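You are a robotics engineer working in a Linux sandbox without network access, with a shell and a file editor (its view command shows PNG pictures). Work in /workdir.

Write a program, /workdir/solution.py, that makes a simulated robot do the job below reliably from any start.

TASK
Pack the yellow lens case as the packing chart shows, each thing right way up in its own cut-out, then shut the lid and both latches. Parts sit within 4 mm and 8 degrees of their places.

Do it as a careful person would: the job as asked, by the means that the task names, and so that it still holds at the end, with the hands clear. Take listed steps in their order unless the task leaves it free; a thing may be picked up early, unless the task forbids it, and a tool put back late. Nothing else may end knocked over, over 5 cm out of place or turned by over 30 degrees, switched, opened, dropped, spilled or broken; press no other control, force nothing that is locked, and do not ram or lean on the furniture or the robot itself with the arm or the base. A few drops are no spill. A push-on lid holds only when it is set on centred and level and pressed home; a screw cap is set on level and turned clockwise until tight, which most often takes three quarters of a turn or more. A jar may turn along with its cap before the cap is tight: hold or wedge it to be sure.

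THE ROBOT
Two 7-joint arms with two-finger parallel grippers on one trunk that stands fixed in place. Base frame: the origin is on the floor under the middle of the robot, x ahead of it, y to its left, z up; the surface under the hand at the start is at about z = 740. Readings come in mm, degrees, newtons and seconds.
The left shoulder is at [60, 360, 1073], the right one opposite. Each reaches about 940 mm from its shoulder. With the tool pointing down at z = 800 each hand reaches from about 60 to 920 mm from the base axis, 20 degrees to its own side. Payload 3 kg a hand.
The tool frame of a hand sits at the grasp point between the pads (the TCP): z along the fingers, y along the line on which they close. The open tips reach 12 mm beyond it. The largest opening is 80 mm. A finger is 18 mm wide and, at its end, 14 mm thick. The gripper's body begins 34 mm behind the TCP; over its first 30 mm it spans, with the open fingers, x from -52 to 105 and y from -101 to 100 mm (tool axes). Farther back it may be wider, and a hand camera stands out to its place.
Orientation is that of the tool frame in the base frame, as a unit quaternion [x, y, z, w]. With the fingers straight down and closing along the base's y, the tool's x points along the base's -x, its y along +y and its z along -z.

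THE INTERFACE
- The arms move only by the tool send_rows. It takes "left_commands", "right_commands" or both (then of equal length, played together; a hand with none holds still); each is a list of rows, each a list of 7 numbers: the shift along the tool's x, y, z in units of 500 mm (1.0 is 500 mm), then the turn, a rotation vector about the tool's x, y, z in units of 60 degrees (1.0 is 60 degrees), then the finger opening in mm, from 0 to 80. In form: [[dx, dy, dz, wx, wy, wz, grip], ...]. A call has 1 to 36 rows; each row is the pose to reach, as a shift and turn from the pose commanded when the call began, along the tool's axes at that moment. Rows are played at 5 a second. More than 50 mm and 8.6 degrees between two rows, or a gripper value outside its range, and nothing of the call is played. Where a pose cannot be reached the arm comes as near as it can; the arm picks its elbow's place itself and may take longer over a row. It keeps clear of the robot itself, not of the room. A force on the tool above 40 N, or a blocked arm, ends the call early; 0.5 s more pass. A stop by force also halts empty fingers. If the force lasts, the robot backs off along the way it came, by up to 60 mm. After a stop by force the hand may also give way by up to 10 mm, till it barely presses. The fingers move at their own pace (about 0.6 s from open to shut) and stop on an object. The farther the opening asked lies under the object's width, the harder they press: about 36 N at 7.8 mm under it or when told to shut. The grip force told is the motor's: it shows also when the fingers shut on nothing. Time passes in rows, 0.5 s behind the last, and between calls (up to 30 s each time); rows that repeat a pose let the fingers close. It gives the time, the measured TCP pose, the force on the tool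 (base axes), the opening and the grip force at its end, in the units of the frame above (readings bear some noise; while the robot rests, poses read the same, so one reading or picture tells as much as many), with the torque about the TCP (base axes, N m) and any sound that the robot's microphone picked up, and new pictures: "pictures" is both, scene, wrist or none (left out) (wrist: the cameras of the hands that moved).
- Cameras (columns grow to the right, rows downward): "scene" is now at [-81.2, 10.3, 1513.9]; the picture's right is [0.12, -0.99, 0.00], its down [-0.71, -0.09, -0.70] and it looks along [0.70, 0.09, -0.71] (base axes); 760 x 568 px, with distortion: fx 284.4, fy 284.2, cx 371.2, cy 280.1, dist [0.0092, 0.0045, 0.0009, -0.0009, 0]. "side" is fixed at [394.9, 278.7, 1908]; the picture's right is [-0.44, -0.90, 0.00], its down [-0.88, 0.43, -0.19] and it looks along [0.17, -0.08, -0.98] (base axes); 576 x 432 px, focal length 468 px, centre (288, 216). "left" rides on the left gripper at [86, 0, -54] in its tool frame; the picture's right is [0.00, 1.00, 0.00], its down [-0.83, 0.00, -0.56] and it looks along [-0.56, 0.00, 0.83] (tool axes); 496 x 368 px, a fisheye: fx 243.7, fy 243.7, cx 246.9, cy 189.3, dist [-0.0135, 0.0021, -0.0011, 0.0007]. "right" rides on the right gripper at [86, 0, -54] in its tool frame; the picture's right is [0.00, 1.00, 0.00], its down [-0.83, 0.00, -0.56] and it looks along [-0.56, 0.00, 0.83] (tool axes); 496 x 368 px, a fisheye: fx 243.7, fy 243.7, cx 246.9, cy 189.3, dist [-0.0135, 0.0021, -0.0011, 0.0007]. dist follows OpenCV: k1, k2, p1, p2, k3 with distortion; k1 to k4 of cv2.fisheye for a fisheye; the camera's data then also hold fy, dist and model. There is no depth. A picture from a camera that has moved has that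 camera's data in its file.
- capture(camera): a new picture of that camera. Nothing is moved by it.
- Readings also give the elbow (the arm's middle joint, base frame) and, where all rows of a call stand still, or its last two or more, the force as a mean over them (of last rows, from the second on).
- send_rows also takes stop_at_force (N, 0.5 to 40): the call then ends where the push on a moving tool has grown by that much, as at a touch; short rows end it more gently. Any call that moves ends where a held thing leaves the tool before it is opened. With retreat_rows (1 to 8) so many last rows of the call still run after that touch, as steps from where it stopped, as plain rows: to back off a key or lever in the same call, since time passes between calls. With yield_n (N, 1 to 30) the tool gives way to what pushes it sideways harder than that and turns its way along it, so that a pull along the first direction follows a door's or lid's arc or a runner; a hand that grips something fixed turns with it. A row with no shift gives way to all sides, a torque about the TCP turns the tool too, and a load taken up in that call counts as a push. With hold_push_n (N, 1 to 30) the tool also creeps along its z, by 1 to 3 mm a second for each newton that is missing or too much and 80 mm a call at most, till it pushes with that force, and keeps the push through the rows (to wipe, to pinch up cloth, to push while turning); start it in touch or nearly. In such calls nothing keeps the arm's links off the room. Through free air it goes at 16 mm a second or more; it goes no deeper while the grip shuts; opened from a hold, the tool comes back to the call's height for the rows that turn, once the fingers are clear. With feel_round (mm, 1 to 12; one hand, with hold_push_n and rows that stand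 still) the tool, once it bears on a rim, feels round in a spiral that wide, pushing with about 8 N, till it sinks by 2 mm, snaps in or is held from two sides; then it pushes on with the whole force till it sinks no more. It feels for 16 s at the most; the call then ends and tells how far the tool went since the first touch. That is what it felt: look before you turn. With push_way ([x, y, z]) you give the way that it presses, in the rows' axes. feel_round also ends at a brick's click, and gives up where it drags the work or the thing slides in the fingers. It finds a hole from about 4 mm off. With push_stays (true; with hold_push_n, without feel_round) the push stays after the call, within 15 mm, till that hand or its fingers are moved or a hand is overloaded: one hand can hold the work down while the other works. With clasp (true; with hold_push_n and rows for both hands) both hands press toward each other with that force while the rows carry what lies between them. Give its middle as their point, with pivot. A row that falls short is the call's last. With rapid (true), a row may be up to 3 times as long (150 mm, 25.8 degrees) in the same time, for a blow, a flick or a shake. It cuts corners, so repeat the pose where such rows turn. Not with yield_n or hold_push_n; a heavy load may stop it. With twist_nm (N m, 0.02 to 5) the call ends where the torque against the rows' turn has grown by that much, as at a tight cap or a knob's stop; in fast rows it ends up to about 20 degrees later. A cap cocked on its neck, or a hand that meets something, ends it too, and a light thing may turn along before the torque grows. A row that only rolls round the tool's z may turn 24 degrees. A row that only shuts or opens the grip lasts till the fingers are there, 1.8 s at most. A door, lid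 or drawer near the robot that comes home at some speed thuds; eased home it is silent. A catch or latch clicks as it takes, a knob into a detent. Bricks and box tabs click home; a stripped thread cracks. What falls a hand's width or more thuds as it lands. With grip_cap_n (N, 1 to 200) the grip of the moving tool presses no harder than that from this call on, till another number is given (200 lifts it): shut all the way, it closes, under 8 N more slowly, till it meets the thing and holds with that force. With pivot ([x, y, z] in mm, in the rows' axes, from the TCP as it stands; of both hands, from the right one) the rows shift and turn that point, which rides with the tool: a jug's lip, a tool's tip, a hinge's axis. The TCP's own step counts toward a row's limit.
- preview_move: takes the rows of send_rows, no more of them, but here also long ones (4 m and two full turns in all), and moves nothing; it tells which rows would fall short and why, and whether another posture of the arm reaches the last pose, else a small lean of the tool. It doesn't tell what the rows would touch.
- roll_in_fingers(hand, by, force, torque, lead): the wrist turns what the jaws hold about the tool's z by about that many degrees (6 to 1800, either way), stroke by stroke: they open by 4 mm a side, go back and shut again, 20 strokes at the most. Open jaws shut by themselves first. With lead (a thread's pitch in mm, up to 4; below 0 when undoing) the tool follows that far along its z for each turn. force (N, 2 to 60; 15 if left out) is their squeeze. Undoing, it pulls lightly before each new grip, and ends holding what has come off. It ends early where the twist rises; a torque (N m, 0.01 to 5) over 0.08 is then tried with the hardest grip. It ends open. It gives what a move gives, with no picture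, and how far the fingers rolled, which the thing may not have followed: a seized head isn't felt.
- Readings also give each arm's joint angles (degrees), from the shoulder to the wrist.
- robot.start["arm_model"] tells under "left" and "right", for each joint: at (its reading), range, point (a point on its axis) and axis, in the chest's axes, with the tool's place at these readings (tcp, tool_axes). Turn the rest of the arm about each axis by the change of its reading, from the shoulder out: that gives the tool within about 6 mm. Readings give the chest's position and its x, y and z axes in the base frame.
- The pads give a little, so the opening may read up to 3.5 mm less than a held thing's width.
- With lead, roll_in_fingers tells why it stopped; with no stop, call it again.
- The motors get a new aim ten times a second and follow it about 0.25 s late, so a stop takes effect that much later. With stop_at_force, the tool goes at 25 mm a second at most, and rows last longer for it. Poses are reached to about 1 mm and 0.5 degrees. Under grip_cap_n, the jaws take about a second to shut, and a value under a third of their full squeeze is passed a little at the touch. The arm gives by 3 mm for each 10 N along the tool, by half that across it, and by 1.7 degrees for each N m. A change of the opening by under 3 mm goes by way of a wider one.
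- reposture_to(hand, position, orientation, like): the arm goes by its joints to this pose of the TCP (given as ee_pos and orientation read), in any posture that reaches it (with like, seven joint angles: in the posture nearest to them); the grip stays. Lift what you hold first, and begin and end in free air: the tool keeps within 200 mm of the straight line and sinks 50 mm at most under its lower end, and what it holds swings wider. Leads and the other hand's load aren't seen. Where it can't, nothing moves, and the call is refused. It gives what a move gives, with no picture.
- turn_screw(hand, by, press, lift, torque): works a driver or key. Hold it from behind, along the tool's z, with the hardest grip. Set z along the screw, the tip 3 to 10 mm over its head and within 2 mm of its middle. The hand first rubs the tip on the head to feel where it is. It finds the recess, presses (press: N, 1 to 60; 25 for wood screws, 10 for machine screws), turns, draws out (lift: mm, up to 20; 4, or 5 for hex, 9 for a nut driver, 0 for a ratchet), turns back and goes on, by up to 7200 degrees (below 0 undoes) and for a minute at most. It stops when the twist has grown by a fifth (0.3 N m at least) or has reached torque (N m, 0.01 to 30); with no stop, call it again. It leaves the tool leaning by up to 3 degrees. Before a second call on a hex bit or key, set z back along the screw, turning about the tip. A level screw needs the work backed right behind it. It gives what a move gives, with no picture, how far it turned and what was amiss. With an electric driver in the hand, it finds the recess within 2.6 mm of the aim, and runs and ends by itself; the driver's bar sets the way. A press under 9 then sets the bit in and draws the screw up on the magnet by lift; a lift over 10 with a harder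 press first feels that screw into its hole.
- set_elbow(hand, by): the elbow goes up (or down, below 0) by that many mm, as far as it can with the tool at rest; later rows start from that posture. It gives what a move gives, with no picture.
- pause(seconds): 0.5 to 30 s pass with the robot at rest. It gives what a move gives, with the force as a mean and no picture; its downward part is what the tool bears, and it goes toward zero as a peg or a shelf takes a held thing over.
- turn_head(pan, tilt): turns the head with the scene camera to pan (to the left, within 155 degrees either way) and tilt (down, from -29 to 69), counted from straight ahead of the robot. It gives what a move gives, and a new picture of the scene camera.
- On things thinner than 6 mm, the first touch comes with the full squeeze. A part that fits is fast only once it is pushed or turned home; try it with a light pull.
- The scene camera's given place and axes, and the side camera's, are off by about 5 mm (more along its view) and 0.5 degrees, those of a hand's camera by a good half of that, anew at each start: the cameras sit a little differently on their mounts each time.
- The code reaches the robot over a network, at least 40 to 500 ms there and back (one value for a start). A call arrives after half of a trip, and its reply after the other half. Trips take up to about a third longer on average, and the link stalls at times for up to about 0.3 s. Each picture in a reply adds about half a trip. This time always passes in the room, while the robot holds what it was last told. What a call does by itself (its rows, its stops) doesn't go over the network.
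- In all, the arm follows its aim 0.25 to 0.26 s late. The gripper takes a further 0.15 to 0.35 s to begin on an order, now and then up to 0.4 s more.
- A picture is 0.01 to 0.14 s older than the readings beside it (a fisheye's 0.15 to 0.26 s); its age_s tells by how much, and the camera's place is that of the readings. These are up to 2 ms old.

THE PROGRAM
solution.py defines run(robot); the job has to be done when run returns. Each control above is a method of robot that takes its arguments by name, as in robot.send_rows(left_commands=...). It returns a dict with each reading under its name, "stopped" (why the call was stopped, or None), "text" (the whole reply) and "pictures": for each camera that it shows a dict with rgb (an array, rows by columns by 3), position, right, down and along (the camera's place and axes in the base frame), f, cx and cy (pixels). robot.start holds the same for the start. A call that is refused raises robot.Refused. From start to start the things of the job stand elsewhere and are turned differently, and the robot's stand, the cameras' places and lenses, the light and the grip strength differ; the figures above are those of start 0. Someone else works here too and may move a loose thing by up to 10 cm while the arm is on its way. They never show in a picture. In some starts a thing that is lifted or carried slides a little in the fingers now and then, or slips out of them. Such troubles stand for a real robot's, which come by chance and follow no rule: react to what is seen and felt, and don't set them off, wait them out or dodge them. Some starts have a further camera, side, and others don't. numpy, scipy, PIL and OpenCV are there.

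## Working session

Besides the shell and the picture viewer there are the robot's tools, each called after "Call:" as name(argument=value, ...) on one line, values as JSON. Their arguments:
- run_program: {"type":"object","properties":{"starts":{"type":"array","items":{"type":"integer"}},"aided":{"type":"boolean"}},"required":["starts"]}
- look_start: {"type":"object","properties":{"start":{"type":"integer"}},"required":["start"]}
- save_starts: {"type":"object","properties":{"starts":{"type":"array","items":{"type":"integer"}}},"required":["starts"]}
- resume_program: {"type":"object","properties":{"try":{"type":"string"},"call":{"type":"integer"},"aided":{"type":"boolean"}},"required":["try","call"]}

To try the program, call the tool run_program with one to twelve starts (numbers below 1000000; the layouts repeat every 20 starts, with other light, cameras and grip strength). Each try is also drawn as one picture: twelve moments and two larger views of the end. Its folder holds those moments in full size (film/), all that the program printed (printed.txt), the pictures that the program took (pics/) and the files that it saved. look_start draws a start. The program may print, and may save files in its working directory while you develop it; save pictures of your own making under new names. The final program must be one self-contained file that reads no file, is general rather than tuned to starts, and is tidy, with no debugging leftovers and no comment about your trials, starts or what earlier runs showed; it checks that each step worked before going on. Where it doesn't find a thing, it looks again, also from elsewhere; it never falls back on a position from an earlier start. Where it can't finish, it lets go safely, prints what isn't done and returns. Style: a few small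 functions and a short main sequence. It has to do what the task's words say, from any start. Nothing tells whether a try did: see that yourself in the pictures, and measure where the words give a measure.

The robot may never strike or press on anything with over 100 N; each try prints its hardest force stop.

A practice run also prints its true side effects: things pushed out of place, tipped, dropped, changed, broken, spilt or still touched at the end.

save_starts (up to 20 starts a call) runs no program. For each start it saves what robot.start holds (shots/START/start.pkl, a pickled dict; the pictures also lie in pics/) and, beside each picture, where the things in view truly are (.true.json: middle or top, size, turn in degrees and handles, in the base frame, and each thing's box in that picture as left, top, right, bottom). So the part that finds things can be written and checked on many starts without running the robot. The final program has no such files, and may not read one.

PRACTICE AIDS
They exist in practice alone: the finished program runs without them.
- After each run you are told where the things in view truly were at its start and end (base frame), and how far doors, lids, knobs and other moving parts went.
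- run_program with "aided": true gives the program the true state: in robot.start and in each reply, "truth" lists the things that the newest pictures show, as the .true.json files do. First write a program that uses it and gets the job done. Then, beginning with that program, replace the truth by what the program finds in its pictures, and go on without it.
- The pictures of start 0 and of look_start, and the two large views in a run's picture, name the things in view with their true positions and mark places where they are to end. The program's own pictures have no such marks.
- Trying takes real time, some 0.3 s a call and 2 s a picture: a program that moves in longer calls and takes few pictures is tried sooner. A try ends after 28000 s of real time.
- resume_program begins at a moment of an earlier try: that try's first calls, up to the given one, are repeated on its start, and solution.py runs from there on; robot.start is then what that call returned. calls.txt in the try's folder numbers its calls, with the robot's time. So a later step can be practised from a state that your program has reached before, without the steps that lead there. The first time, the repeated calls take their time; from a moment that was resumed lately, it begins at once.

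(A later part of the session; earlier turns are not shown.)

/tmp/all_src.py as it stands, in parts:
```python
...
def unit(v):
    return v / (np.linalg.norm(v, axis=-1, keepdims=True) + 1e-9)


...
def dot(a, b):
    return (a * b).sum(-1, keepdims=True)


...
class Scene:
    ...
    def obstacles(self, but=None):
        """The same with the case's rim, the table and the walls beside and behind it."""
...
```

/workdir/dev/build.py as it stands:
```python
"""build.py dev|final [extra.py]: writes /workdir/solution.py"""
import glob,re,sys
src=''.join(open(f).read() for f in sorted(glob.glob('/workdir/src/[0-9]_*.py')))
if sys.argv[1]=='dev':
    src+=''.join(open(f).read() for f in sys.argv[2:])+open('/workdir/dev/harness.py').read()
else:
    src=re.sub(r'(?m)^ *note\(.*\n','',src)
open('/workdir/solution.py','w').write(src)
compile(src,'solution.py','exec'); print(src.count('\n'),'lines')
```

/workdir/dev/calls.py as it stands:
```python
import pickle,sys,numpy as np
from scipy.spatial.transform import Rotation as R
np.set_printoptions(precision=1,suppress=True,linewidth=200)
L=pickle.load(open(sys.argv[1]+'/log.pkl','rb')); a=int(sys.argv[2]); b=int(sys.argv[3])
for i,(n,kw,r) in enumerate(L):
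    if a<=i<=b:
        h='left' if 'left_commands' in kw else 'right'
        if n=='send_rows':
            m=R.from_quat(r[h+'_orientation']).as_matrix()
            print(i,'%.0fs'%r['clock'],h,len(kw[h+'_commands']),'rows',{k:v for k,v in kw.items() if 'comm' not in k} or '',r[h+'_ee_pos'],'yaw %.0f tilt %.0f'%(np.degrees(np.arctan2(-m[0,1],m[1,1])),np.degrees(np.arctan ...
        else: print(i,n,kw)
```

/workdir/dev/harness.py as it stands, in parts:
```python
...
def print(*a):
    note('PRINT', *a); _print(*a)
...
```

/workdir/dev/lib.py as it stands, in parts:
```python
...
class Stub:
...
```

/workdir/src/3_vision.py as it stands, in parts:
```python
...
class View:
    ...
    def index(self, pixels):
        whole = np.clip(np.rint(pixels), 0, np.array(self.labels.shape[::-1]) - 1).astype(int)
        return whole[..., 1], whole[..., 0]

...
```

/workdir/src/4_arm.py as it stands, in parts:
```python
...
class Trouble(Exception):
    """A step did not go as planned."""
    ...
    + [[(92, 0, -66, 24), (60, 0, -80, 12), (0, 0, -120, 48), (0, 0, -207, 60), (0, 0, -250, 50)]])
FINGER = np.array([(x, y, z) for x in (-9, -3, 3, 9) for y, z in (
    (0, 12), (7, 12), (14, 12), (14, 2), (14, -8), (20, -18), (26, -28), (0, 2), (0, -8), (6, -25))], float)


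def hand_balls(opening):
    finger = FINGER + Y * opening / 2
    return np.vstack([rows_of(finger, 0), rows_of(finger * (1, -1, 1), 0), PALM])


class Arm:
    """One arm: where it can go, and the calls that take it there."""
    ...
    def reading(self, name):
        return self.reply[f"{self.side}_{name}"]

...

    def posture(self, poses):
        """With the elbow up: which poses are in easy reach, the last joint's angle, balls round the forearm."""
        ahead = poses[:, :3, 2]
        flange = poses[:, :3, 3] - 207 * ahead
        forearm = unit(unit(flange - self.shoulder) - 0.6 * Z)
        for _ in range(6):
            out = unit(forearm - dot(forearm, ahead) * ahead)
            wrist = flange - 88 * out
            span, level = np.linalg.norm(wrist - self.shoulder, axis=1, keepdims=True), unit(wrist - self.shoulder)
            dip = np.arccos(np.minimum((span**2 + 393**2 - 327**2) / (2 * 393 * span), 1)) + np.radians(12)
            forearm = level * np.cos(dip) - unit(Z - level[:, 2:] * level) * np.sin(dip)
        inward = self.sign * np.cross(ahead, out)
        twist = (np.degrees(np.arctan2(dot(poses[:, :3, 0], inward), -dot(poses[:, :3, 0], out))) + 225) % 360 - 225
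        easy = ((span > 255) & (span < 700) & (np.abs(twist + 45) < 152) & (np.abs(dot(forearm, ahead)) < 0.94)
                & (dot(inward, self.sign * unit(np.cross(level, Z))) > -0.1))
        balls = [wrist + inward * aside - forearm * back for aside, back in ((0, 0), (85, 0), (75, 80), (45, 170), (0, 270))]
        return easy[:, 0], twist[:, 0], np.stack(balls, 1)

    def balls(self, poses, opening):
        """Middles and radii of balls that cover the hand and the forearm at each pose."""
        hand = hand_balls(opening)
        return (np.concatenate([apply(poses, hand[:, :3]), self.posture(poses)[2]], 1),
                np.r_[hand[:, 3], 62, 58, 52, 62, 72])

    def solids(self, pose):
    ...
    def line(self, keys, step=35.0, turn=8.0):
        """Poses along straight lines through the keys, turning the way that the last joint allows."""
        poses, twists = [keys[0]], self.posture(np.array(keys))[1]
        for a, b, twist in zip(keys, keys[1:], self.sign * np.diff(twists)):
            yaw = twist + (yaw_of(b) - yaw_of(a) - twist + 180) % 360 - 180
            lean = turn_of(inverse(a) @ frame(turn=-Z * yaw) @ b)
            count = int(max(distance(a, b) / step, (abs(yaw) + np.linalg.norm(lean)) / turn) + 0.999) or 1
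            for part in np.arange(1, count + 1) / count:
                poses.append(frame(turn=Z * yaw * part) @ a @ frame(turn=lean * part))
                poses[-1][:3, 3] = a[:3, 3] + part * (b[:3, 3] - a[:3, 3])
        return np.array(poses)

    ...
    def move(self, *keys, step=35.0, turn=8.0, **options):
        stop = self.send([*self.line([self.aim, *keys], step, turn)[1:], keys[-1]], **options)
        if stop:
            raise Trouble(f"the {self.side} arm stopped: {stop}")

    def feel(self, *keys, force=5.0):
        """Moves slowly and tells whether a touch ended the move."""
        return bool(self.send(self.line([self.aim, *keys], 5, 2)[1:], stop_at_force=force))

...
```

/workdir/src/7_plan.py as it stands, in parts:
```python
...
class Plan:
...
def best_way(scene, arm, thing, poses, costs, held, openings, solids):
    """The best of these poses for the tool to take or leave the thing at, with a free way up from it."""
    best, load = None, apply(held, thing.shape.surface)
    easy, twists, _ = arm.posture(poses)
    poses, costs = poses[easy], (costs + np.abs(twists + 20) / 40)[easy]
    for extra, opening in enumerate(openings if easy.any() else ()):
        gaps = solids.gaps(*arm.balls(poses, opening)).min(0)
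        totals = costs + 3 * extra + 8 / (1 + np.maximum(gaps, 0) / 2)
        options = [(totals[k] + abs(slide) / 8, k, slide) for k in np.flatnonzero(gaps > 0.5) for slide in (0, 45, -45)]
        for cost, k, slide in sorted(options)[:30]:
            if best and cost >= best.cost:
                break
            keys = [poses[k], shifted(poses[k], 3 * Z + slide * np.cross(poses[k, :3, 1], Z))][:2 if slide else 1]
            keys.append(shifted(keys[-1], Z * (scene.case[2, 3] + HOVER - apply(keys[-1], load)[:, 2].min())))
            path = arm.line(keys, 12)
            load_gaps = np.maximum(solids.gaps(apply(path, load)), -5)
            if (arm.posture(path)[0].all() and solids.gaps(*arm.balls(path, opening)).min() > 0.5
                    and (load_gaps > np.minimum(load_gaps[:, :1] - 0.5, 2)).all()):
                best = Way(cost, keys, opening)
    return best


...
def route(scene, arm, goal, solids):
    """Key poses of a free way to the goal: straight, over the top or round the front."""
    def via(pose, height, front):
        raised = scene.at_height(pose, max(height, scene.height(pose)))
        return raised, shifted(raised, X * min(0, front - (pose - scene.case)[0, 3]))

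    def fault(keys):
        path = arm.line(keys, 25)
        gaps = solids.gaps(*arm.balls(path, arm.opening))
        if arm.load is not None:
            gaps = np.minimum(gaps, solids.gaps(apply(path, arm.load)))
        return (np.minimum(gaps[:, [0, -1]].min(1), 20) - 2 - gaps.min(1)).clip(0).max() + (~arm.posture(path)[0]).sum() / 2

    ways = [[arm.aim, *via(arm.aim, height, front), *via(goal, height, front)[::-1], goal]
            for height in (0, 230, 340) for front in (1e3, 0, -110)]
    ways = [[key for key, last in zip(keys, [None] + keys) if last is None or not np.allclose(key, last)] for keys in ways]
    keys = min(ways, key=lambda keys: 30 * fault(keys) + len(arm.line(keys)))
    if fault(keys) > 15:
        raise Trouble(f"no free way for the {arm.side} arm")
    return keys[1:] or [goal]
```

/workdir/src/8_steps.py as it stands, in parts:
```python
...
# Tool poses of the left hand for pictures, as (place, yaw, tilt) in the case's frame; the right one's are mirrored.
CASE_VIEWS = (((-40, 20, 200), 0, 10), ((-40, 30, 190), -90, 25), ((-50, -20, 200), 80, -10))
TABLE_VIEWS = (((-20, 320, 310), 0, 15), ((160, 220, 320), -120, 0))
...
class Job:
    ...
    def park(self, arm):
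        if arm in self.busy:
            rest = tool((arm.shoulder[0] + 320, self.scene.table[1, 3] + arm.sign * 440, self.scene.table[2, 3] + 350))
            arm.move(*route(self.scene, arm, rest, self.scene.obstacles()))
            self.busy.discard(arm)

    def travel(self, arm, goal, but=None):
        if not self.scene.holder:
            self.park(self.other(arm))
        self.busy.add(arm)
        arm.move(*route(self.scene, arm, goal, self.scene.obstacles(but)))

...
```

```bash
cd /workdir; cat $(ls -d runs/* | tail -1)/notes.txt | cut -c1-420
```

```text
#2 4s go 0 0 [380.6, -401.0, 1089.3] [  2.8 -43.   -9.  154.1  -6.4  68.5  -1.5] [-95.3, -381.5, 1358.8] twist [-7.1] wrist [ 292.7 -389.1 1297. ]
#3 8s go 0 0 [501.3, -18.5, 1000.4] [ 19.5   6.5  18.6 121.7  -2.6  52.1  39.6] [159.0, -295.7, 1377.7] twist [37.7] wrist [ 430.4  -73.8 1207. ]
#4 9s go -20 0 [500.1, -19.9, 1000.6] [ 20.5   6.2  17.5 122.1  -2.4  52.   59.4] [154.4, -297.0, 1377.8] twist [57.7] wrist [ 430.4  -73.8 1207. ]
#5 11s go -40 0 [500.3, -19.4, 999.8] [ 21.5   6.3  16.5 122.1  -2.4  51.9  79.3] [157.5, -297.5, 1375.5] twist [77.7] wrist [ 430.4  -73.8 1207. ]
#6 12s go -55 0 [500.2, -19.2, 999.8] [ 22.3   6.2  15.7 122.1  -2.4  51.9  94.6] [153.5, -295.4, 1379.3] twist [92.7] wrist [ 430.4  -73.8 1207. ]
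#7 13s go -70 0 [499.5, -19.9, 999.0] [ 23.1   6.2  14.9 122.3  -2.3  51.7 109.4] [152.6, -295.0, 1378.3] twist [107.7] wrist [ 430.4  -73.8 1207. ]
#8 16s go 0 0 [379.7, -401.0, 1090.7] [ 13.3 -44.8 -18.2 153.7 -13.1  70.1   4.4] [-94.2, -423.0, 1350.2] twist [-7.1] wrist [ 292.7 -389.1 1297. ]
#9 17s set_elbow100 [380.1, -400.8, 1090.3] [  4.5 -43.2 -10.5 153.9  -7.5  69.   -0.5] [-91.4, -387.3, 1358.9] twist [-7.1] wrist [ 292.7 -389.1 1297. ]
#10 20s go 0 0 [501.7, -22.2, 999.7] [ 21.4   6.3  16.3 122.   -2.2  52.1  38.9] [155.0, -297.1, 1375.3] twist [37.7] wrist [ 430.4  -73.8 1207. ]
#11 22s go 60 0 [501.1, -20.0, 999.2] [ 18.4   6.5  19.5 122.   -2.7  51.8 -20.5] [155.0, -300.1, 1376.7] twist [-22.3] wrist [ 430.4  -73.8 1207. ]
#12 24s go 120 0 [499.7, -19.7, 1000.2] [ 15.3   6.4  22.9 122.1  -3.1  52.  -80.3] [157.8, -299.3, 1381.3] twist [-82.3] wrist [ 430.4  -73.8 1207. ]
#13 26s go 180 0 [499.8, -19.9, 1000.2] [  12.     6.6   26.3  122.1   -3.8   52.  -140. ] [162.3, -300.5, 1378.1] twist [-142.3] wrist [ 430.4  -73.8 1207. ]
#14 28s go 215 0 [500.8, -19.8, 998.9] [  10.     6.9   28.3  122.1   -4.2   51.8 -174.5] [160.2, -299.6, 1380.1] twist [-177.3] wrist [ 430.4  -73.8 1207. ]
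#15 34s go 0 0 [381.0, -399.7, 1089.9] [-32.1 -45.7  21.6 153.6  16.7  70.7 -22.1] [-71.0, -240.5, 1350.0] twist [-7.1] wrist [ 292.7 -389.1 1297. ]
#16 35s set_elbow100 [381.3, -399.9, 1090.3] [-26.1 -44.2  16.5 153.7  12.5  69.6 -18.5] [-77.4, -269.6, 1354.6] twist [-7.1] wrist [ 292.7 -389.1 1297. ]
#17 38s go -80 0 [499.5, -20.2, 998.6] [-69.  -24.8 102.  120.9  29.   57.3  97.4] [84.2, -192.9, 1354.4] twist [117.7] wrist [ 430.4  -73.8 1207. ]
#18 41s go 0 0 [459.4, -201.3, 1050.7] [-23.7 -26.1  42.8 141.6  20.4  59.6   5. ] [6.3, -275.5, 1384.4] twist [21.8] wrist [ 378.3 -232.7 1257. ]
#19 42s set_elbow100 [460.2, -201.3, 1050.0] [  7.9 -19.4  13.2 142.1   5.2  56.8  17.5] [28.2, -345.2, 1398.9] twist [21.8] wrist [ 378.3 -232.7 1257. ]
#20 43s reposture_to [460.0, -201.0, 1050.1] [ 18.  -19.    3.5 142.2   1.3  56.6  20.5] [35.5, -364.9, 1397.4] twist [21.8] wrist [ 378.3 -232.7 1257. ]
#21 47s go 90 45 [519.8, -331.0, 949.5] [ 19.    5.1  -1.1 134.4 -46.9  66.9 -42.4] [165.3, -327.7, 1380.4] twist [-42.3] wrist [ 460.8 -229.6 1142.4]
#22 51s go 0 0 [520.4, -330.7, 950.1] [  9.9  -4.   -6.3 143.1  -0.7  41.1   4.4] [120.4, -360.4, 1392.1] twist [3.7] wrist [ 432.2 -335.7 1157. ]
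#23 55s go -80 45 [519.0, -330.9, 949.5] [  0.8   5.7 -11.6 133.5  46.4  68.8  40.7] [172.7, -374.1, 1380.2] twist [41.4] wrist [ 480.  -438.3 1143.1]
#24 59s go 0 0 [520.7, -330.5, 949.4] [  9.   -3.9  -5.4 143.1  -0.4  40.9   4. ] [120.6, -358.6, 1396.0] twist [3.7] wrist [ 432.2 -335.7 1157. ]
#25 67s go 180 45 [520.7, -330.1, 949.7] [-68.9 -23.9  84.  147.5 140.4  11.   66.1] [91.9, -216.9, 1361.7] twist [24.] wrist [ 430.5 -294.2 1153.2]
#26 73s go 0 0 [520.0, -330.8, 949.5] [-54.9  -7.6  58.9 143.1  10.1  41.5  -3.9] [119.3, -320.3, 1394.3] twist [3.7] wrist [ 432.2 -335.7 1157. ]
#27 75s go 0 45 [520.4, -329.5, 950.2] [-42.7  32.8  51.9 106.4 -15.   98.4  18.9] [260.4, -455.7, 1310.8] twist [2.2] wrist [ 604.2 -333.4 1158.6]
#29 85s go 0 -30 [520.1, -329.3, 949.7] [ -74.    98.9  105.6  134.9  -90.7  116.5 -208.9] [221.5, -642.3, 1045.8] twist [-215.2] wrist [ 478.8 -380.7 1165.2]
#30 92s go 0 0 [473.1, -264.7, 1079.9] [-114.8   47.7  125.6  148.7  -27.7   50.6   30.9] [36.1, -570.1, 1320.3] twist [-8.1] wrist [ 354.7 -321.5 1262.5]
#31 92s {'stopped': None, 'text': 'right hand would fall short: row 1, 2 (row 1: the arm is stretched; short by 214.0 mm and 0.0 degrees; no clear posture reaches the last pose from here)', 'right hand would fall short': 'row 1, 2 (row 1: the arm is stretched; short by 214.0 mm and 0.0 degrees; no clear posture reaches the last pose from here)', 'truth': [{'name': 'wide lens', 'centre': [642.0, -220.0, 770.0], 'size'
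#32 95s go 0 0 [317.2, -479.8, 900.4] [-158.8   45.1  118.1  172.2  -55.6   49.2   11.9] [-99.1, -499.7, 1321.1] twist [-24.8] wrist [ 240.1 -443.1 1107. ]
#33 96s go 0 0 [315.4, -466.0, 900.6] [-159.3   45.1  120.7  173.7  -54.6   48.7   13.5] [-95.0, -495.9, 1328.6] twist [-22.2] wrist [ 234.3 -432.1 1107.6]
#34 97s go 0 0 [315.4, -466.3, 900.6] [-159.3   45.2  120.6  173.7  -54.6   48.7   13.4] [-95.0, -495.9, 1328.6] twist [-22.3] wrist [ 234.3 -432.3 1107.6]
#35 101s go 0 0 [861.9, -398.8, 902.6] [-17.6  72.2  43.4  36.6 -41.4  80.3   6.7] [377.6, -401.1, 1113.3] twist [-2.9] wrist [ 772.1 -395.6 1107. ]
#36 102s go 0 0 [865.2, -400.4, 902.6] [-11.8  77.   39.6  23.7 -38.5  84.4   3.3] [384.0, -377.3, 1081.5] twist [-2.8] wrist [ 787.1 -395.7 1107. ]
#37 107s go 0 0 [367.8, -397.9, 1090.2] [-131.7   64.6  136.7  152.7  -38.3   85.3   29.9] [-70.1, -592.0, 1263.6] twist [-7.1] wrist [ 292.7 -389.1 1297. ]
#37 107s cpu 0.21
```

```bash
cd /workdir
python3 - <<'E'
p='/workdir/src/4_arm.py'; s=open(p).read()
a=s.index('    def posture(self'); b=s.index('    def balls(')
s=s[:a]+'''    def posture(self, poses):
        """With the elbow straight up: which poses are in easy reach, the joint angles, balls round the forearm."""
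        ahead = poses[:, :3, 2]
        flange = poses[:, :3, 3] - 207 * ahead
        forearm = unit(unit(flange - self.shoulder) - 0.6 * Z)
        for _ in range(8):
            out = unit(forearm - dot(forearm, ahead) * ahead)
            wrist = flange - 88 * out
            span, level = np.linalg.norm(wrist - self.shoulder, axis=1, keepdims=True), unit(wrist - self.shoulder)
            dip = corner_angle(span, FOREARM, UPPER_ARM) + np.radians(12.1)
            forearm = level * np.cos(dip) - unit(Z - level[:, 2:] * level) * np.sin(dip)
        inward, across = self.sign * np.cross(ahead, out), self.sign * unit(np.cross(level, Z))
        joints = np.degrees(np.hstack([
            -self.sign * np.arctan2(level[:, 1:2], level[:, :1]),
            np.arccos(level[:, 2:]) - corner_angle(span, UPPER_ARM, FOREARM), 0 * span,
            np.pi - corner_angle(UPPER_ARM, FOREARM, span),
            -self.sign * np.arctan2(dot(np.cross(across, inward), forearm), dot(across, inward)),
            np.arccos(dot(forearm, ahead)),
            np.arctan2(dot(poses[:, :3, 0], inward), -dot(poses[:, :3, 0], out))])) + (0, -14.6, 0, 26.7, 0, 0, 0)
        joints[:, 6] = (joints[:, 6] + 225) % 360 - 225
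        balls = [wrist + inward * aside - forearm * back for aside, back in ((0, 0), (85, 0), (75, 80), (45, 170), (0, 270))]
        return ((joints > JOINTS_LOW) & (joints < JOINTS_HIGH)).all(1), joints, np.stack(balls, 1)

'''+s[b:]
s=s.replace("self.posture(np.array(keys))[1]\n","self.posture(np.array(keys))[1][:, 6]\n")
s=s.replace('''def hand_balls(''','''UPPER_ARM, FOREARM = 326.6, 392.8
JOINTS_LOW, JOINTS_HIGH = (-100, -70, -1, 49, -95, 25, -195), (100, 88, 1, 167, 95, 160, 105)


def corner_angle(a, b, opposite):
    return np.arccos(np.clip((a**2 + b**2 - opposite**2) / (2 * a * b), -1, 1))


def hand_balls(''').replace("for y, z in (\n    (0, 12), (7, 12), (14, 12), (14, 2), (14, -8), (20, -18), (26, -28), (0, 2), (0, -8), (6, -25))], float)\n\n\n","for y, z in (\n    (0, 12), (7, 12), (14, 12), (14, 2), (14, -8), (20, -18), (26, -28), (0, 2), (0, -8), (6, -25))], float)\n")
s=s.replace('''    def feel(self''','''    def swing(self, keys):
        """Goes by the joints, which keeps the elbow up, in hops short enough to stay near the straight lines."""
        for key in keys:
            path = self.line([self.aim, key], 10, 3)
            steps = np.linalg.norm(np.diff(path[:, :3], axis=0), axis=1)
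            gone = np.cumsum(np.hypot(steps[:, 3] / 230, steps[:, 2] / 0.45))
            for pose in [*path[1:][np.searchsorted(gone, np.linspace(0, gone[-1], int(gone[-1]) + 2)[1:-1])], key]:
                self.reply = self.robot.reposture_to(
                    hand=self.side, position=pose[:3, 3].tolist(), orientation=Rotation.from_matrix(pose[:3, :3]).as_quat().tolist(),
                    like=self.posture(pose[None])[1][0].tolist())
                self.aim = self.pose() if self.reply["stopped"] else pose
                if self.reply["stopped"]:
                    raise Trouble(f"the {self.side} arm stopped: {self.reply['stopped']}")

    def feel(self''')
open(p,'w').write(s)
p='/workdir/src/7_plan.py'; s=open(p).read()
s=s.replace("easy, twists, _ = arm.posture(poses)","easy, joints, _ = arm.posture(poses)").replace("(costs + np.abs(twists + 20) / 40)[easy]","(costs + np.abs(joints[:, 6] + 20) / 50 + np.maximum(36 - joints[:, 5], 0) / 3)[easy]")
s=s.replace("min(1), 20) - 2","min(1), 25) - 2").replace("30 * fault(keys) + len(arm.line(keys))","30 * fault(keys) + len(arm.line(keys, 25, 90)) + 3 * len(keys)")
open(p,'w').write(s)
p='/workdir/src/8_steps.py'; s=open(p).read()
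s=s.replace("arm.move(*route(self.scene, arm, rest, self.scene.obstacles()))","arm.swing(route(self.scene, arm, rest, self.scene.obstacles()))")
s=s.replace("arm.move(*route(self.scene, arm, goal, self.scene.obstacles(but)))","arm.swing(route(self.scene, arm, goal, self.scene.obstacles(but)))")
s=s.replace("((-40, 30, 190), -90, 25), ((-50, -20, 200), 80, -10))","((-40, 30, 190), -110, 25), ((-50, 0, 200), 45, -5))")
s=s.replace("arm.shoulder[0] + 320, self.scene.table[1, 3] + arm.sign * 440, self.scene.table[2, 3] + 350","arm.shoulder[0] + 360, self.scene.table[1, 3] + arm.sign * 420, self.scene.table[2, 3] + 330")
open(p,'w').write(s)
E
cat > /tmp/t14.py <<'E'
exec(open('/workdir/dev/lib.py').read())
d=pickle.load(open('/workdir/shots/0/start.pkl','rb'))
arms={h:Arm(Stub(d),h) for h in ('left','right')}
for run in ('008_start26','007_start21'):
  for n,kw,r in pickle.load(open(f'/workdir/runs/{run}/log.pkl','rb'))[:25]:
    if n=='send_rows':
        a=arms['left' if 'left_commands' in kw else 'right']; a.reply=r
        if abs(a.pose()[2,2])<.99: print(a.side,np.array(a.reading('joint angles')),a.posture(a.pose()[None])[:2])
E
python3 /tmp/t14.py;  python3 /tmp/t8.py $(seq 0 19) | awk '/==/ || /NONE/ || /t[3-9][0-9]/ || /n3/';python3 dev/build.py dev
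```

```text
right [ 19.    5.1  -1.1 134.4 -46.9  66.9 -42.4] (array([ True]), array([[ 18.  ,   5.15,   0.  , 134.35, -47.  ,  67.1 , -42.34]]))
right [  0.8   5.7 -11.6 133.5  46.4  68.8  40.7] (array([ True]), array([[-10.66,   5.6 ,   0.  , 133.56,  45.5 ,  68.11,  41.35]]))
left [ 27.7  22.1  12.  108.    2.1  58.1  37.9] (array([ True]), array([[ 38.68,  21.77,   0.  , 107.84,   7.31,  58.42,  34.42]]))
left [ 28.3  28.5  19.1 100.  -27.1  74.1 -31. ] (array([ True]), array([[ 44.75,  27.2 ,   0.  , 100.43, -18.6 ,  71.48, -36.47]]))
left [ 78.5  28.9 -36.9 104.5  10.3  58.  118.6] (array([False]), array([[ 45.65,  23.9 ,   0.  , 104.41,  -9.47,  57.94, 131.43]]))
== 0 [662.4  98.2] False
== 1 [562.4 -51.8] True
   air blower [ -10.4 -318.2] right w42 pick[y29 t44 o64 n2 c3] place[y150 t44 o48 n2 c11 z81] 0.2s
   fisheye lens [-61.4 225.8] left w45 pick[y-52 t30 o67 n2 c2] place[y-149 t30 o51 n2 c4 z82] 0.2s
   card holder [ -92.4 -295.2] right w14 pick[y76 t30 o36 n2 c1] place[y90 t30 o20 n2 c3 z79] 0.1s
== 2 [512.4 -51.8] True
   air blower [ -82.4 -494.2] right w42 pick[y68 t44 o64 n2 c2] place[y150 t44 o48 n2 c11 z81] 0.2s
   fisheye lens [-66.4 269.8] left w45 pick[y-78 t30 o67 n2 c1] place[y-149 t30 o51 n2 c3 z82] 0.2s
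   wide lens [ 235.6 -112.2] right w56 pick[y-48 t30 o78 n2 c4] place[y135 t30 o62 n2 c2 z83] 0.1s
== 3 [512.4  98.2] True
   wide lens [ 169.6 -125.2] NONE 0.1s
   lens brush [-159.4  340.8] left w16 pick[y65 t30 o38 n2 c3] place[y-90 t30 o22 n2 c9 z84] 0.2s
   card holder [-114.4 -296.2] right w14 pick[y102 t30 o36 n2 c1] place[y90 t30 o20 n2 c3 z79] 0.1s
== 4 [512.4 -51.8] True
   air blower [ 279.6 -259.2] right w42 pick[y-82 t44 o64 n2 c4] place[y150 t44 o48 n2 c11 z81] 0.2s
   fisheye lens [-83.4 259.8] left w45 pick[y-82 t30 o67 n2 c1] place[y-149 t30 o51 n2 c3 z82] 0.2s
   flash unit [ -98.4 -473.2] right w34 pick[y62 t30 o56 n2 c1] place[y90 t30 o40 n2 c2 z84] 0.1s
== 5 [562.4  98.2] False
   fisheye lens [-42.4 273.8] left w45 pick[y-40 t30 o67 n2 c1] place[y-149 t30 o51 n2 c5 z82] 0.2s
   wide lens [ 225.6 -135.2] right w56 pick[y-84 t44 o78 n2 c5] place[y150 t44 o62 n2 c3 z83] 0.1s
   lens brush [-144.4  256.8] left w16 pick[y75 t30 o38 n2 c4] place[y-90 t30 o22 n2 c9 z84] 0.2s
   battery [167.6 143.8] NONE 0.2s
== 6 [562.4  48.2] True
   fisheye lens [-131.4  190.8] left w45 pick[y-83 t30 o67 n2 c2] place[y-149 t30 o51 n2 c4 z82] 0.2s
== 7 [662.4  -1.8] False
== 8 [612.4  -1.8] True
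   air blower [-141.4 -367.2] right w42 pick[y42 t30 o64 n2 c1] place[y150 t30 o48 n2 c14 z81] 0.2s
   card holder [ 289.6 -255.2] NONE 0.1s
== 9 [662.4  48.2] False
   lens brush [-63.4 238.8] left w16 pick[y6 t44 o38 n2 c8] place[y-90 t44 o22 n2 c9 z84] 0.2s
== 10 [662.4  98.2] False
== 11 [562.4 -51.8] True
== 12 [462.4  98.2] True
   air blower [  28.6 -399.2] right w42 pick[y59 t30 o64 n2 c1] place[y150 t30 o48 n2 c12 z81] 0.2s
   fisheye lens [-98.4 199.8] left w45 pick[y60 t30 o67 n2 c4] place[y-149 t30 o51 n2 c5 z82] 0.2s
== 13 [612.4  48.2] False
   air blower [-122.4 -360.2] right w42 pick[y66 t30 o64 n2 c1] place[y150 t30 o48 n2 c13 z81] 0.2s
   fisheye lens [-119.4  213.8] left w45 pick[y-38 t30 o67 n2 c2] place[y-149 t30 o51 n2 c4 z82] 0.2s
   wide lens [ 162.6 -113.2] NONE 0.1s
   lens brush [-186.4  220.8] left w16 pick[y-75 t30 o38 n2 c3] place[y-90 t30 o22 n2 c9 z84] 0.2s
== 14 [462.4  48.2] True
   air blower [ -33.4 -316.2] right w42 pick[y31 t30 o64 n2 c2] place[y150 t30 o48 n2 c13 z81] 0.2s
   fisheye lens [-116.4  266.8] left w45 pick[y-71 t30 o67 n2 c1] place[y-149 t30 o51 n2 c4 z82] 0.1s
   wide lens [ 151.6 -183.2] right w56 pick[y-38 t44 o78 n2 c4] place[y135 t44 o62 n2 c2 z83] 0.2s
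   lens brush [-161.4  431.8] NONE 0.1s
== 15 [612.4 -51.8] False
   wide lens [ 179.6 -147.2] NONE 0.1s
== 16 [512.4  48.2] False
   air blower [   4.6 -320.2] right w42 pick[y43 t30 o64 n2 c1] place[y150 t30 o48 n2 c13 z81] 0.2s
   lens brush [-128.4  269.8] left w16 pick[y-103 t30 o38 n2 c5] place[y-90 t30 o22 n2 c9 z84] 0.1s
== 17 [462.4  98.2] True
   air blower [ -56.4 -365.2] right w42 pick[y79 t30 o64 n2 c1] place[y150 t30 o48 n2 c12 z81] 0.1s
   filter wallet [158.6 119.8] NONE 0.4s
   battery [166.6 201.8] NONE 0.3s
== 18 [562.4 148.2] False
   fisheye lens [-73.4 215.8] left w45 pick[y64 t30 o67 n2 c2] place[y-149 t30 o51 n2 c6 z82] 0.2s
   filter wallet [187.6 165.8] NONE 0.2s
== 19 [612.4  48.2] True
   lens brush [159.6 100.8] NONE 0.1s
   card holder [ 161.6 -143.2] NONE 0.2s
1283 lines
```

```bash
cd /workdir; ls; wc -l src/*; nproc; free -g
```

```text
dev
dump.py
pics
runs
shots
solution.py
src
start0
   99 src/1_geometry.py
  184 src/2_models.py
  216 src/3_vision.py
  155 src/4_arm.py
  117 src/5_scene.py
  127 src/7_plan.py
  341 src/8_steps.py
 1239 total
2
               total        used        free      shared  buff/cache   available
Mem:               3           0           3           0           0           3
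Swap:              0           0           0
```

```bash
cd /workdir; cat src/1_geometry.py src/2_models.py
```

```text
"""Packs the yellow lens case as its chart shows, then shuts the lid and both latches.

Lengths are in mm, angles in degrees, poses are 4 x 4 matrices in the base frame. The case's own
frame has its origin on the table under the middle of the body, x toward the hinge and z up.
"""
import itertools
from dataclasses import dataclass, field

import cv2
import numpy as np
from scipy.ndimage import map_coordinates
from scipy.spatial import cKDTree
from scipy.spatial.transform import Rotation

# ---------------------------------------------------------------------------------- geometry

X, Y, Z = np.eye(3)


def frame(at=(0, 0, 0), turn=(0, 0, 0)):
    pose = np.eye(4)
    pose[:3, :3] = cv2.Rodrigues(np.radians(np.array(turn, float)))[0]
    pose[:3, 3] = at
    return pose


def inverse(pose):
    return np.linalg.inv(pose)


def apply(pose, points):
    return points @ np.swapaxes(pose[..., :3, :3], -1, -2) + (pose[:3, 3] if pose.ndim == 2 else pose[:, None, :3, 3])


def unit(v):
    return v / (np.linalg.norm(v, axis=-1, keepdims=True) + 1e-9)


def turn_of(pose):
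    return Rotation.from_matrix(pose[:3, :3]).as_rotvec(degrees=True)


def shifted(pose, by):
    return frame(by) @ pose


def distance(a, b):
    return np.linalg.norm(a[:3, 3] - b[:3, 3])


def dot(a, b):
    return (a * b).sum(-1, keepdims=True)


def nudged(pose, change, axes):
    """The pose, shifted and turned about its own origin along the given axes."""
    moved = frame(turn=axes @ change[3:6]) @ pose
    moved[:3, 3] = pose[:3, 3] + axes @ change[:3]
    return moved


def box_points(low, high, step):
    """Points all over the surface of a box."""
    ticks = [np.linspace(a, b, int(np.ceil((b - a) / step)) + 1) for a, b in zip(low, high)]
    grid = np.stack(np.meshgrid(*ticks), -1).reshape(-1, 3)
    return grid[((grid == low) | (grid == high)).any(1)]


class Solids:
    """Boxes and cylinders, each given as (pose, half sizes, is it round about its z)."""

    def __init__(self, solids):
        self.into = inverse(np.array([s[0] for s in solids]))
        self.half = np.array([s[1] for s in solids], float)[:, None]
        self.round = [s[2] for s in solids]

    def gaps(self, points, radii=0.0):
        """The gap between each solid (rows) and the nearest ball of each set of balls (columns)."""
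        gaps = []
        for into, half, is_round in zip(self.into, self.half[:, 0], self.round):
            x, y, z = np.abs(into[:3, :3] @ points.reshape(-1, 3).T + into[:3, 3:])
            out = np.array([np.hypot(x, y) - half[0], z - half[2]] if is_round else [x - half[0], y - half[1], z - half[2]])
            gap = np.sqrt((np.maximum(out, 0)**2).sum(0)) + np.minimum(out.max(0), 0)
            gaps.append((gap.reshape(points.shape[:-1]) - radii).min(-1))
        return np.array(gaps)

    def hide(self, points, eye):
        """Which points lie behind a solid as seen from the eye."""
        start = apply(self.into, eye[None])
        ray = apply(self.into, points) - start + 1e-9
        a, b = (-self.half - start) / ray, (self.half - start) / ray
        enter, leave = np.minimum(a, b).max(-1), np.maximum(a, b).min(-1)
        return ((enter < leave) & (enter > 0) & (enter < 0.99)).any(0)


def block(pose, low, high):
    return pose @ frame(np.add(low, high) / 2), np.subtract(high, low) / 2, False


# ------------------------------------------------------------------------ what things look like

PALE, DARK, RED, ORANGE, YELLOW, GREEN, TEAL, BLUE, PURPLE = (1 << k for k in range(9))
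CUT_OUT = 0
HUES = ((13, RED), (33, ORANGE), (70, YELLOW), (150, GREEN), (192, TEAL), (250, BLUE), (330, PURPLE))


@dataclass
class Shape:
    """Coloured skin points (point, normal, colours), edges (point, tangent, normal, colours on
    the left) and the corners of the convex hull, all about the middle of the shape."""
    size: np.ndarray
    skin: np.ndarray
    edges: np.ndarray = field(default_factory=lambda: np.zeros((0, 10)))
    hull: np.ndarray = None
    round: bool = False

    def __post_init__(self):
        self.size = np.array(self.size, float)
        self.tree = cKDTree(self.skin[:, :3])
        self.parts = [(np.zeros(3), self.size / 2)]
        self.spins = np.array([frame(turn=Z * a) for a in range(0, 360, 15 if self.round else 180)])
        self.surface = self.skin[:, :3] if self.hull is None else np.vstack([self.skin[::3, :3], self.hull[::3]])

    def solids(self, pose, margin=0):
        return [(pose @ frame(middle), np.add(half, margin), self.round) for middle, half in self.parts]


def rows_of(*columns):
    """Stacks per-point columns and constants into one array."""
    count = len(columns[0])
    return np.hstack([np.broadcast_to(c, (count, np.shape(c)[-1] if np.ndim(c) else 1)) for c in columns])


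def spokes(count):
    angle = (np.arange(count) + 0.5) * 2 * np.pi / count
    return np.c_[np.cos(angle), np.sin(angle), 0 * angle]


def loop(middle, size, corner=2.0):
    """Points and counter-clockwise tangents on a level circle or rectangle."""
    if len(size) == 1:
        out = spokes(int(size[0]))
        return middle + out * size[0] / 2, np.cross(Z, out)
    points, tangents = [], []
    for out, depth, length in ((X, *size), (-X, *size), (Y, *size[::-1]), (-Y, *size[::-1])):
        along = np.linspace(-1, 1, int(length / 3))[:, None] * (length / 2 - corner)
        points.append(middle + out * depth / 2 + along * np.cross(Z, out))
        tangents.append(np.cross(Z, out) + 0 * along)
    return np.vstack(points), np.vstack(tangents)


def patch(middle, size, colours, step):
    """Skin points on a level circle or rectangle."""
    ticks = [((np.arange(n) + 0.5) / n - 0.5) * s for s in (size[0], size[-1]) for n in [max(2, round(s / step))]]
    points = np.stack(np.meshgrid(*ticks, [0.0]), -1).reshape(-1, 3)
    if len(size) == 1:
        points = points[np.linalg.norm(points, axis=1) < size[0] / 2 - 1]
    return rows_of(points + middle, Z, colours)


def placed(pose, skin):
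    return np.c_[apply(pose, skin[:, :3]), skin[:, 3:6] @ pose[:3, :3].T, skin[:, 6]]


FACES = [frame(turn=t) for t in ((0, 0, 0), (90, 0, 0), (-90, 0, 0), (0, 90, 0), (0, -90, 0), (180, 0, 0))]


def brick(size, colours, corner, step=7):
    """A box with rounded edges."""
    skin = []
    for face in FACES:
        a, b, c = np.abs(face[:3, :3].T @ size)
        skin.append(placed(face, patch(Z * c / 2, (a - 2, b - 2), colours, step)))
    bulge = unit(np.array(list(itertools.product((0, 0.5, 1), repeat=3))[1:])) * corner
    signs = np.array(list(itertools.product((-1, 1), repeat=3)))
    hull = signs[:, None] * (np.array(size) / 2 - corner + bulge)
    return Shape(size, np.vstack(skin), hull=hull.reshape(-1, 3))


def lathe(height, profile, hull_from=0):
    """A round thing from its profile: (radius, height, colours up to the next point), from the top."""
    skin, edges, hull = [], [np.zeros((0, 10))], []
    for k, ((r0, z0, colours), (r1, z1, below)) in enumerate(zip(profile, profile[1:])):
        def ring(part, count):
            out = spokes(count)
            return (out * (r0 + part * (r1 - r0)) + Z * (z0 + part * (z1 - z0) - height / 2),
                    unit(out * (z0 - z1) + Z * (r1 - r0)))
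        rings = max(1, round(np.hypot(r1 - r0, z1 - z0) / 6))
        for part in (np.arange(rings) + 0.5) / rings:
            skin.append(rows_of(*ring(part, 4 + int((r0 + r1) / 2.5)), colours))
        points, normals = ring(1, 48)
        if k >= hull_from:
            hull.append(points)
        if not colours & below and (k == 0 or r0 == r1):
            way = -1 if colours == PALE else 1
            edges.append(rows_of(points, way * np.cross(Z, spokes(48)), normals, colours if way > 0 else below))
    width = 2 * max(p[0] for p in profile)
    return Shape((width, width, height), np.vstack(skin), np.vstack(edges), np.vstack(hull), True)


def flash_unit():
    shape = brick((56, 34, 74), DARK, 3)
    x, y, z = shape.skin[:, :3].T
    shape.skin[(z > 10) & (np.abs(y) > 16), 6] = DARK | PALE
    shape.skin[z > 36.5, 6] = np.where((np.abs(x) < 22) & (np.abs(y) < 13), PALE, DARK)[z > 36.5]
    shape.edges = rows_of(*loop(Z * 37.2, (44.8, 27.2)), Z, PALE)
    return shape


WIDE = lathe(60, [(0, 60, DARK), (20.2, 60, RED), (26, 60, DARK), (27.6, 59, DARK), (28, 55.5, RED), (28, 41, DARK),
                  (28, 16, DARK), (26.5, 8, DARK), (22.5, 0, DARK | PALE), (0, 0, DARK | PALE)])
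PORTRAIT = lathe(76, [(0, 76, DARK), (18, 76, PALE), (23, 76, DARK | PALE), (25, 74, DARK | PALE), (25, 70, PALE),
                      (25, 54, DARK | PALE), (25, 20, DARK | PALE), (23.5, 9, DARK), (20, 0, DARK | PALE),
                      (0, 0, DARK | PALE)])
FISHEYE = lathe(50, [(0, 50, DARK), (16.2, 50, BLUE), (21, 50, BLUE), (22.5, 48, BLUE), (22.5, 24, BLUE | DARK),
                     (22.5, 14, BLUE), (21.3, 7, DARK), (18, 0, DARK | PALE), (0, 0, DARK | PALE)])
BLOWER = lathe(86, [(0, 86, DARK), (2, 86, DARK), (5, 64, TEAL), (11, 62, TEAL), (17, 57, TEAL), (20, 51, TEAL),
                    (21, 44, TEAL), (21, 20, TEAL), (20, 11, TEAL), (17, 4, TEAL), (13, 0, TEAL), (0, 0, TEAL)], 1)
BLOWER.parts = [(Z * -15, (21, 21, 28)), (Z * 28, (8, 8, 15))]
FLASH = flash_unit()
BATTERY = brick((38, 20, 54), ORANGE, 2.5)
WALLET = brick((58, 18, 58), RED, 3)
CARDS = brick((70, 14, 46), GREEN, 3)
BRUSH = brick((96, 16, 22), PURPLE, 4)

# The chart, in the order of packing: name, shape, telling colour, the middle of its cut-out's floor
# and its turn in the case's frame, and the height above its foot at which the pads take it.
CHART = (("air blower", BLOWER, TEAL, (46, -105, 10), 0, 58),
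         ("fisheye lens", FISHEYE, BLUE, (46, -48, 36), 0, 46),
         ("portrait lens", PORTRAIT, DARK, (46, 18, 16), 0, 70),
         ("wide lens", WIDE, RED, (46, 94, 30), 0, 53),
         ("lens brush", BRUSH, PURPLE, (-70, 6, 50), 90, 21),
         ("card holder", CARDS, GREEN, (-62, -86, 38), 90, 41),
         ("filter wallet", WALLET, RED, (-14, -80, 28), 90, 52),
         ("battery", BATTERY, ORANGE, (-20, 34, 32), 0, 48),
         ("battery", BATTERY, ORANGE, (-20, -8, 32), 0, 48),
         ("flash unit", FLASH, DARK, (-40, 92, 18), 90, 66))
FOAM, RIM, LID_TOP = 60, 64, 108
HINGE, TAB, LID_OPEN = (100, 0, 64), np.array([-112, 0, 80]), 100
LATCH_PIVOTS, LATCH_OPEN = {"left": (-101, 85, 30), "right": (-101, -85, 30)}, 70


def cut_out_size(shape, turn):
    return shape.size[:1] + 2 if shape.round else shape.size[[1, 0] if turn else [0, 1]] + 2


def lid_frame(angle):
    """Carries points of the shut lid to where they are at this opening, in the case's frame."""
    return frame(HINGE, Y * angle) @ frame(np.negative(HINGE))


def latch_frame(side, angle):
    return frame(LATCH_PIVOTS[side], -Y * angle)


def open_case():
    body = placed(frame(Z * 32), brick((190, 280, 64), YELLOW, 8, 20).skin)
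    lid = placed(frame(Z * 86), brick((190, 280, 44), YELLOW, 8, 20).skin)
    body[body[:, 5] > 0.5, 6] = DARK | BLUE
    rim = loop(Z * RIM, (185, 275))[0][::3]
    lining = patch(Z * 98, (160, 250), DARK, 20) * (1, 1, 1, 1, 1, -1, 1)
    lid = np.vstack([lid[lid[:, 5] > -0.5], lining, rows_of(rim, -Z, YELLOW)])
    points, tangents = loop(Z * FOAM, (179, 269), 10)
    inward = np.cross(Z, tangents)
    edges = [rows_of(points, -tangents, inward + 0.05 * Z, YELLOW)[::2],
             rows_of(points + 3 * Z, -tangents, -inward + 0.05 * Z, YELLOW)[::2]]
    for _, shape, _, (x, y, _), turn, _ in CHART:
        edges.append(rows_of(*loop(np.array([x, y, FOAM]), cut_out_size(shape, turn)), Z, CUT_OUT))
    return Shape((190, 280, 64), np.vstack([body, rows_of(rim, Z, YELLOW), placed(lid_frame(LID_OPEN), lid)]), np.vstack(edges))


def chart_print(scale=1.325):
    marks = [(np.array([x, y, 0]) * scale, (cut_out_size(shape, turn) - 2) * scale, colour)
             for _, shape, colour, (x, y, _), turn, _ in CHART if colour != DARK and shape is not WIDE]
    return Shape((310, 420, 0), np.vstack([patch(*mark, 8) for mark in marks]),
                 np.vstack([rows_of(*loop(middle, size), Z, colour) for middle, size, colour in marks]))


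CASE = open_case()
BOARD, BOARD_REST = chart_print(), frame(Z * 127.5, Y * -60)
SHUT_CASE, LATCH = brick((190, 280, LID_TOP), YELLOW, 8, 20), brick((6, 30, 44), DARK, 1)
```

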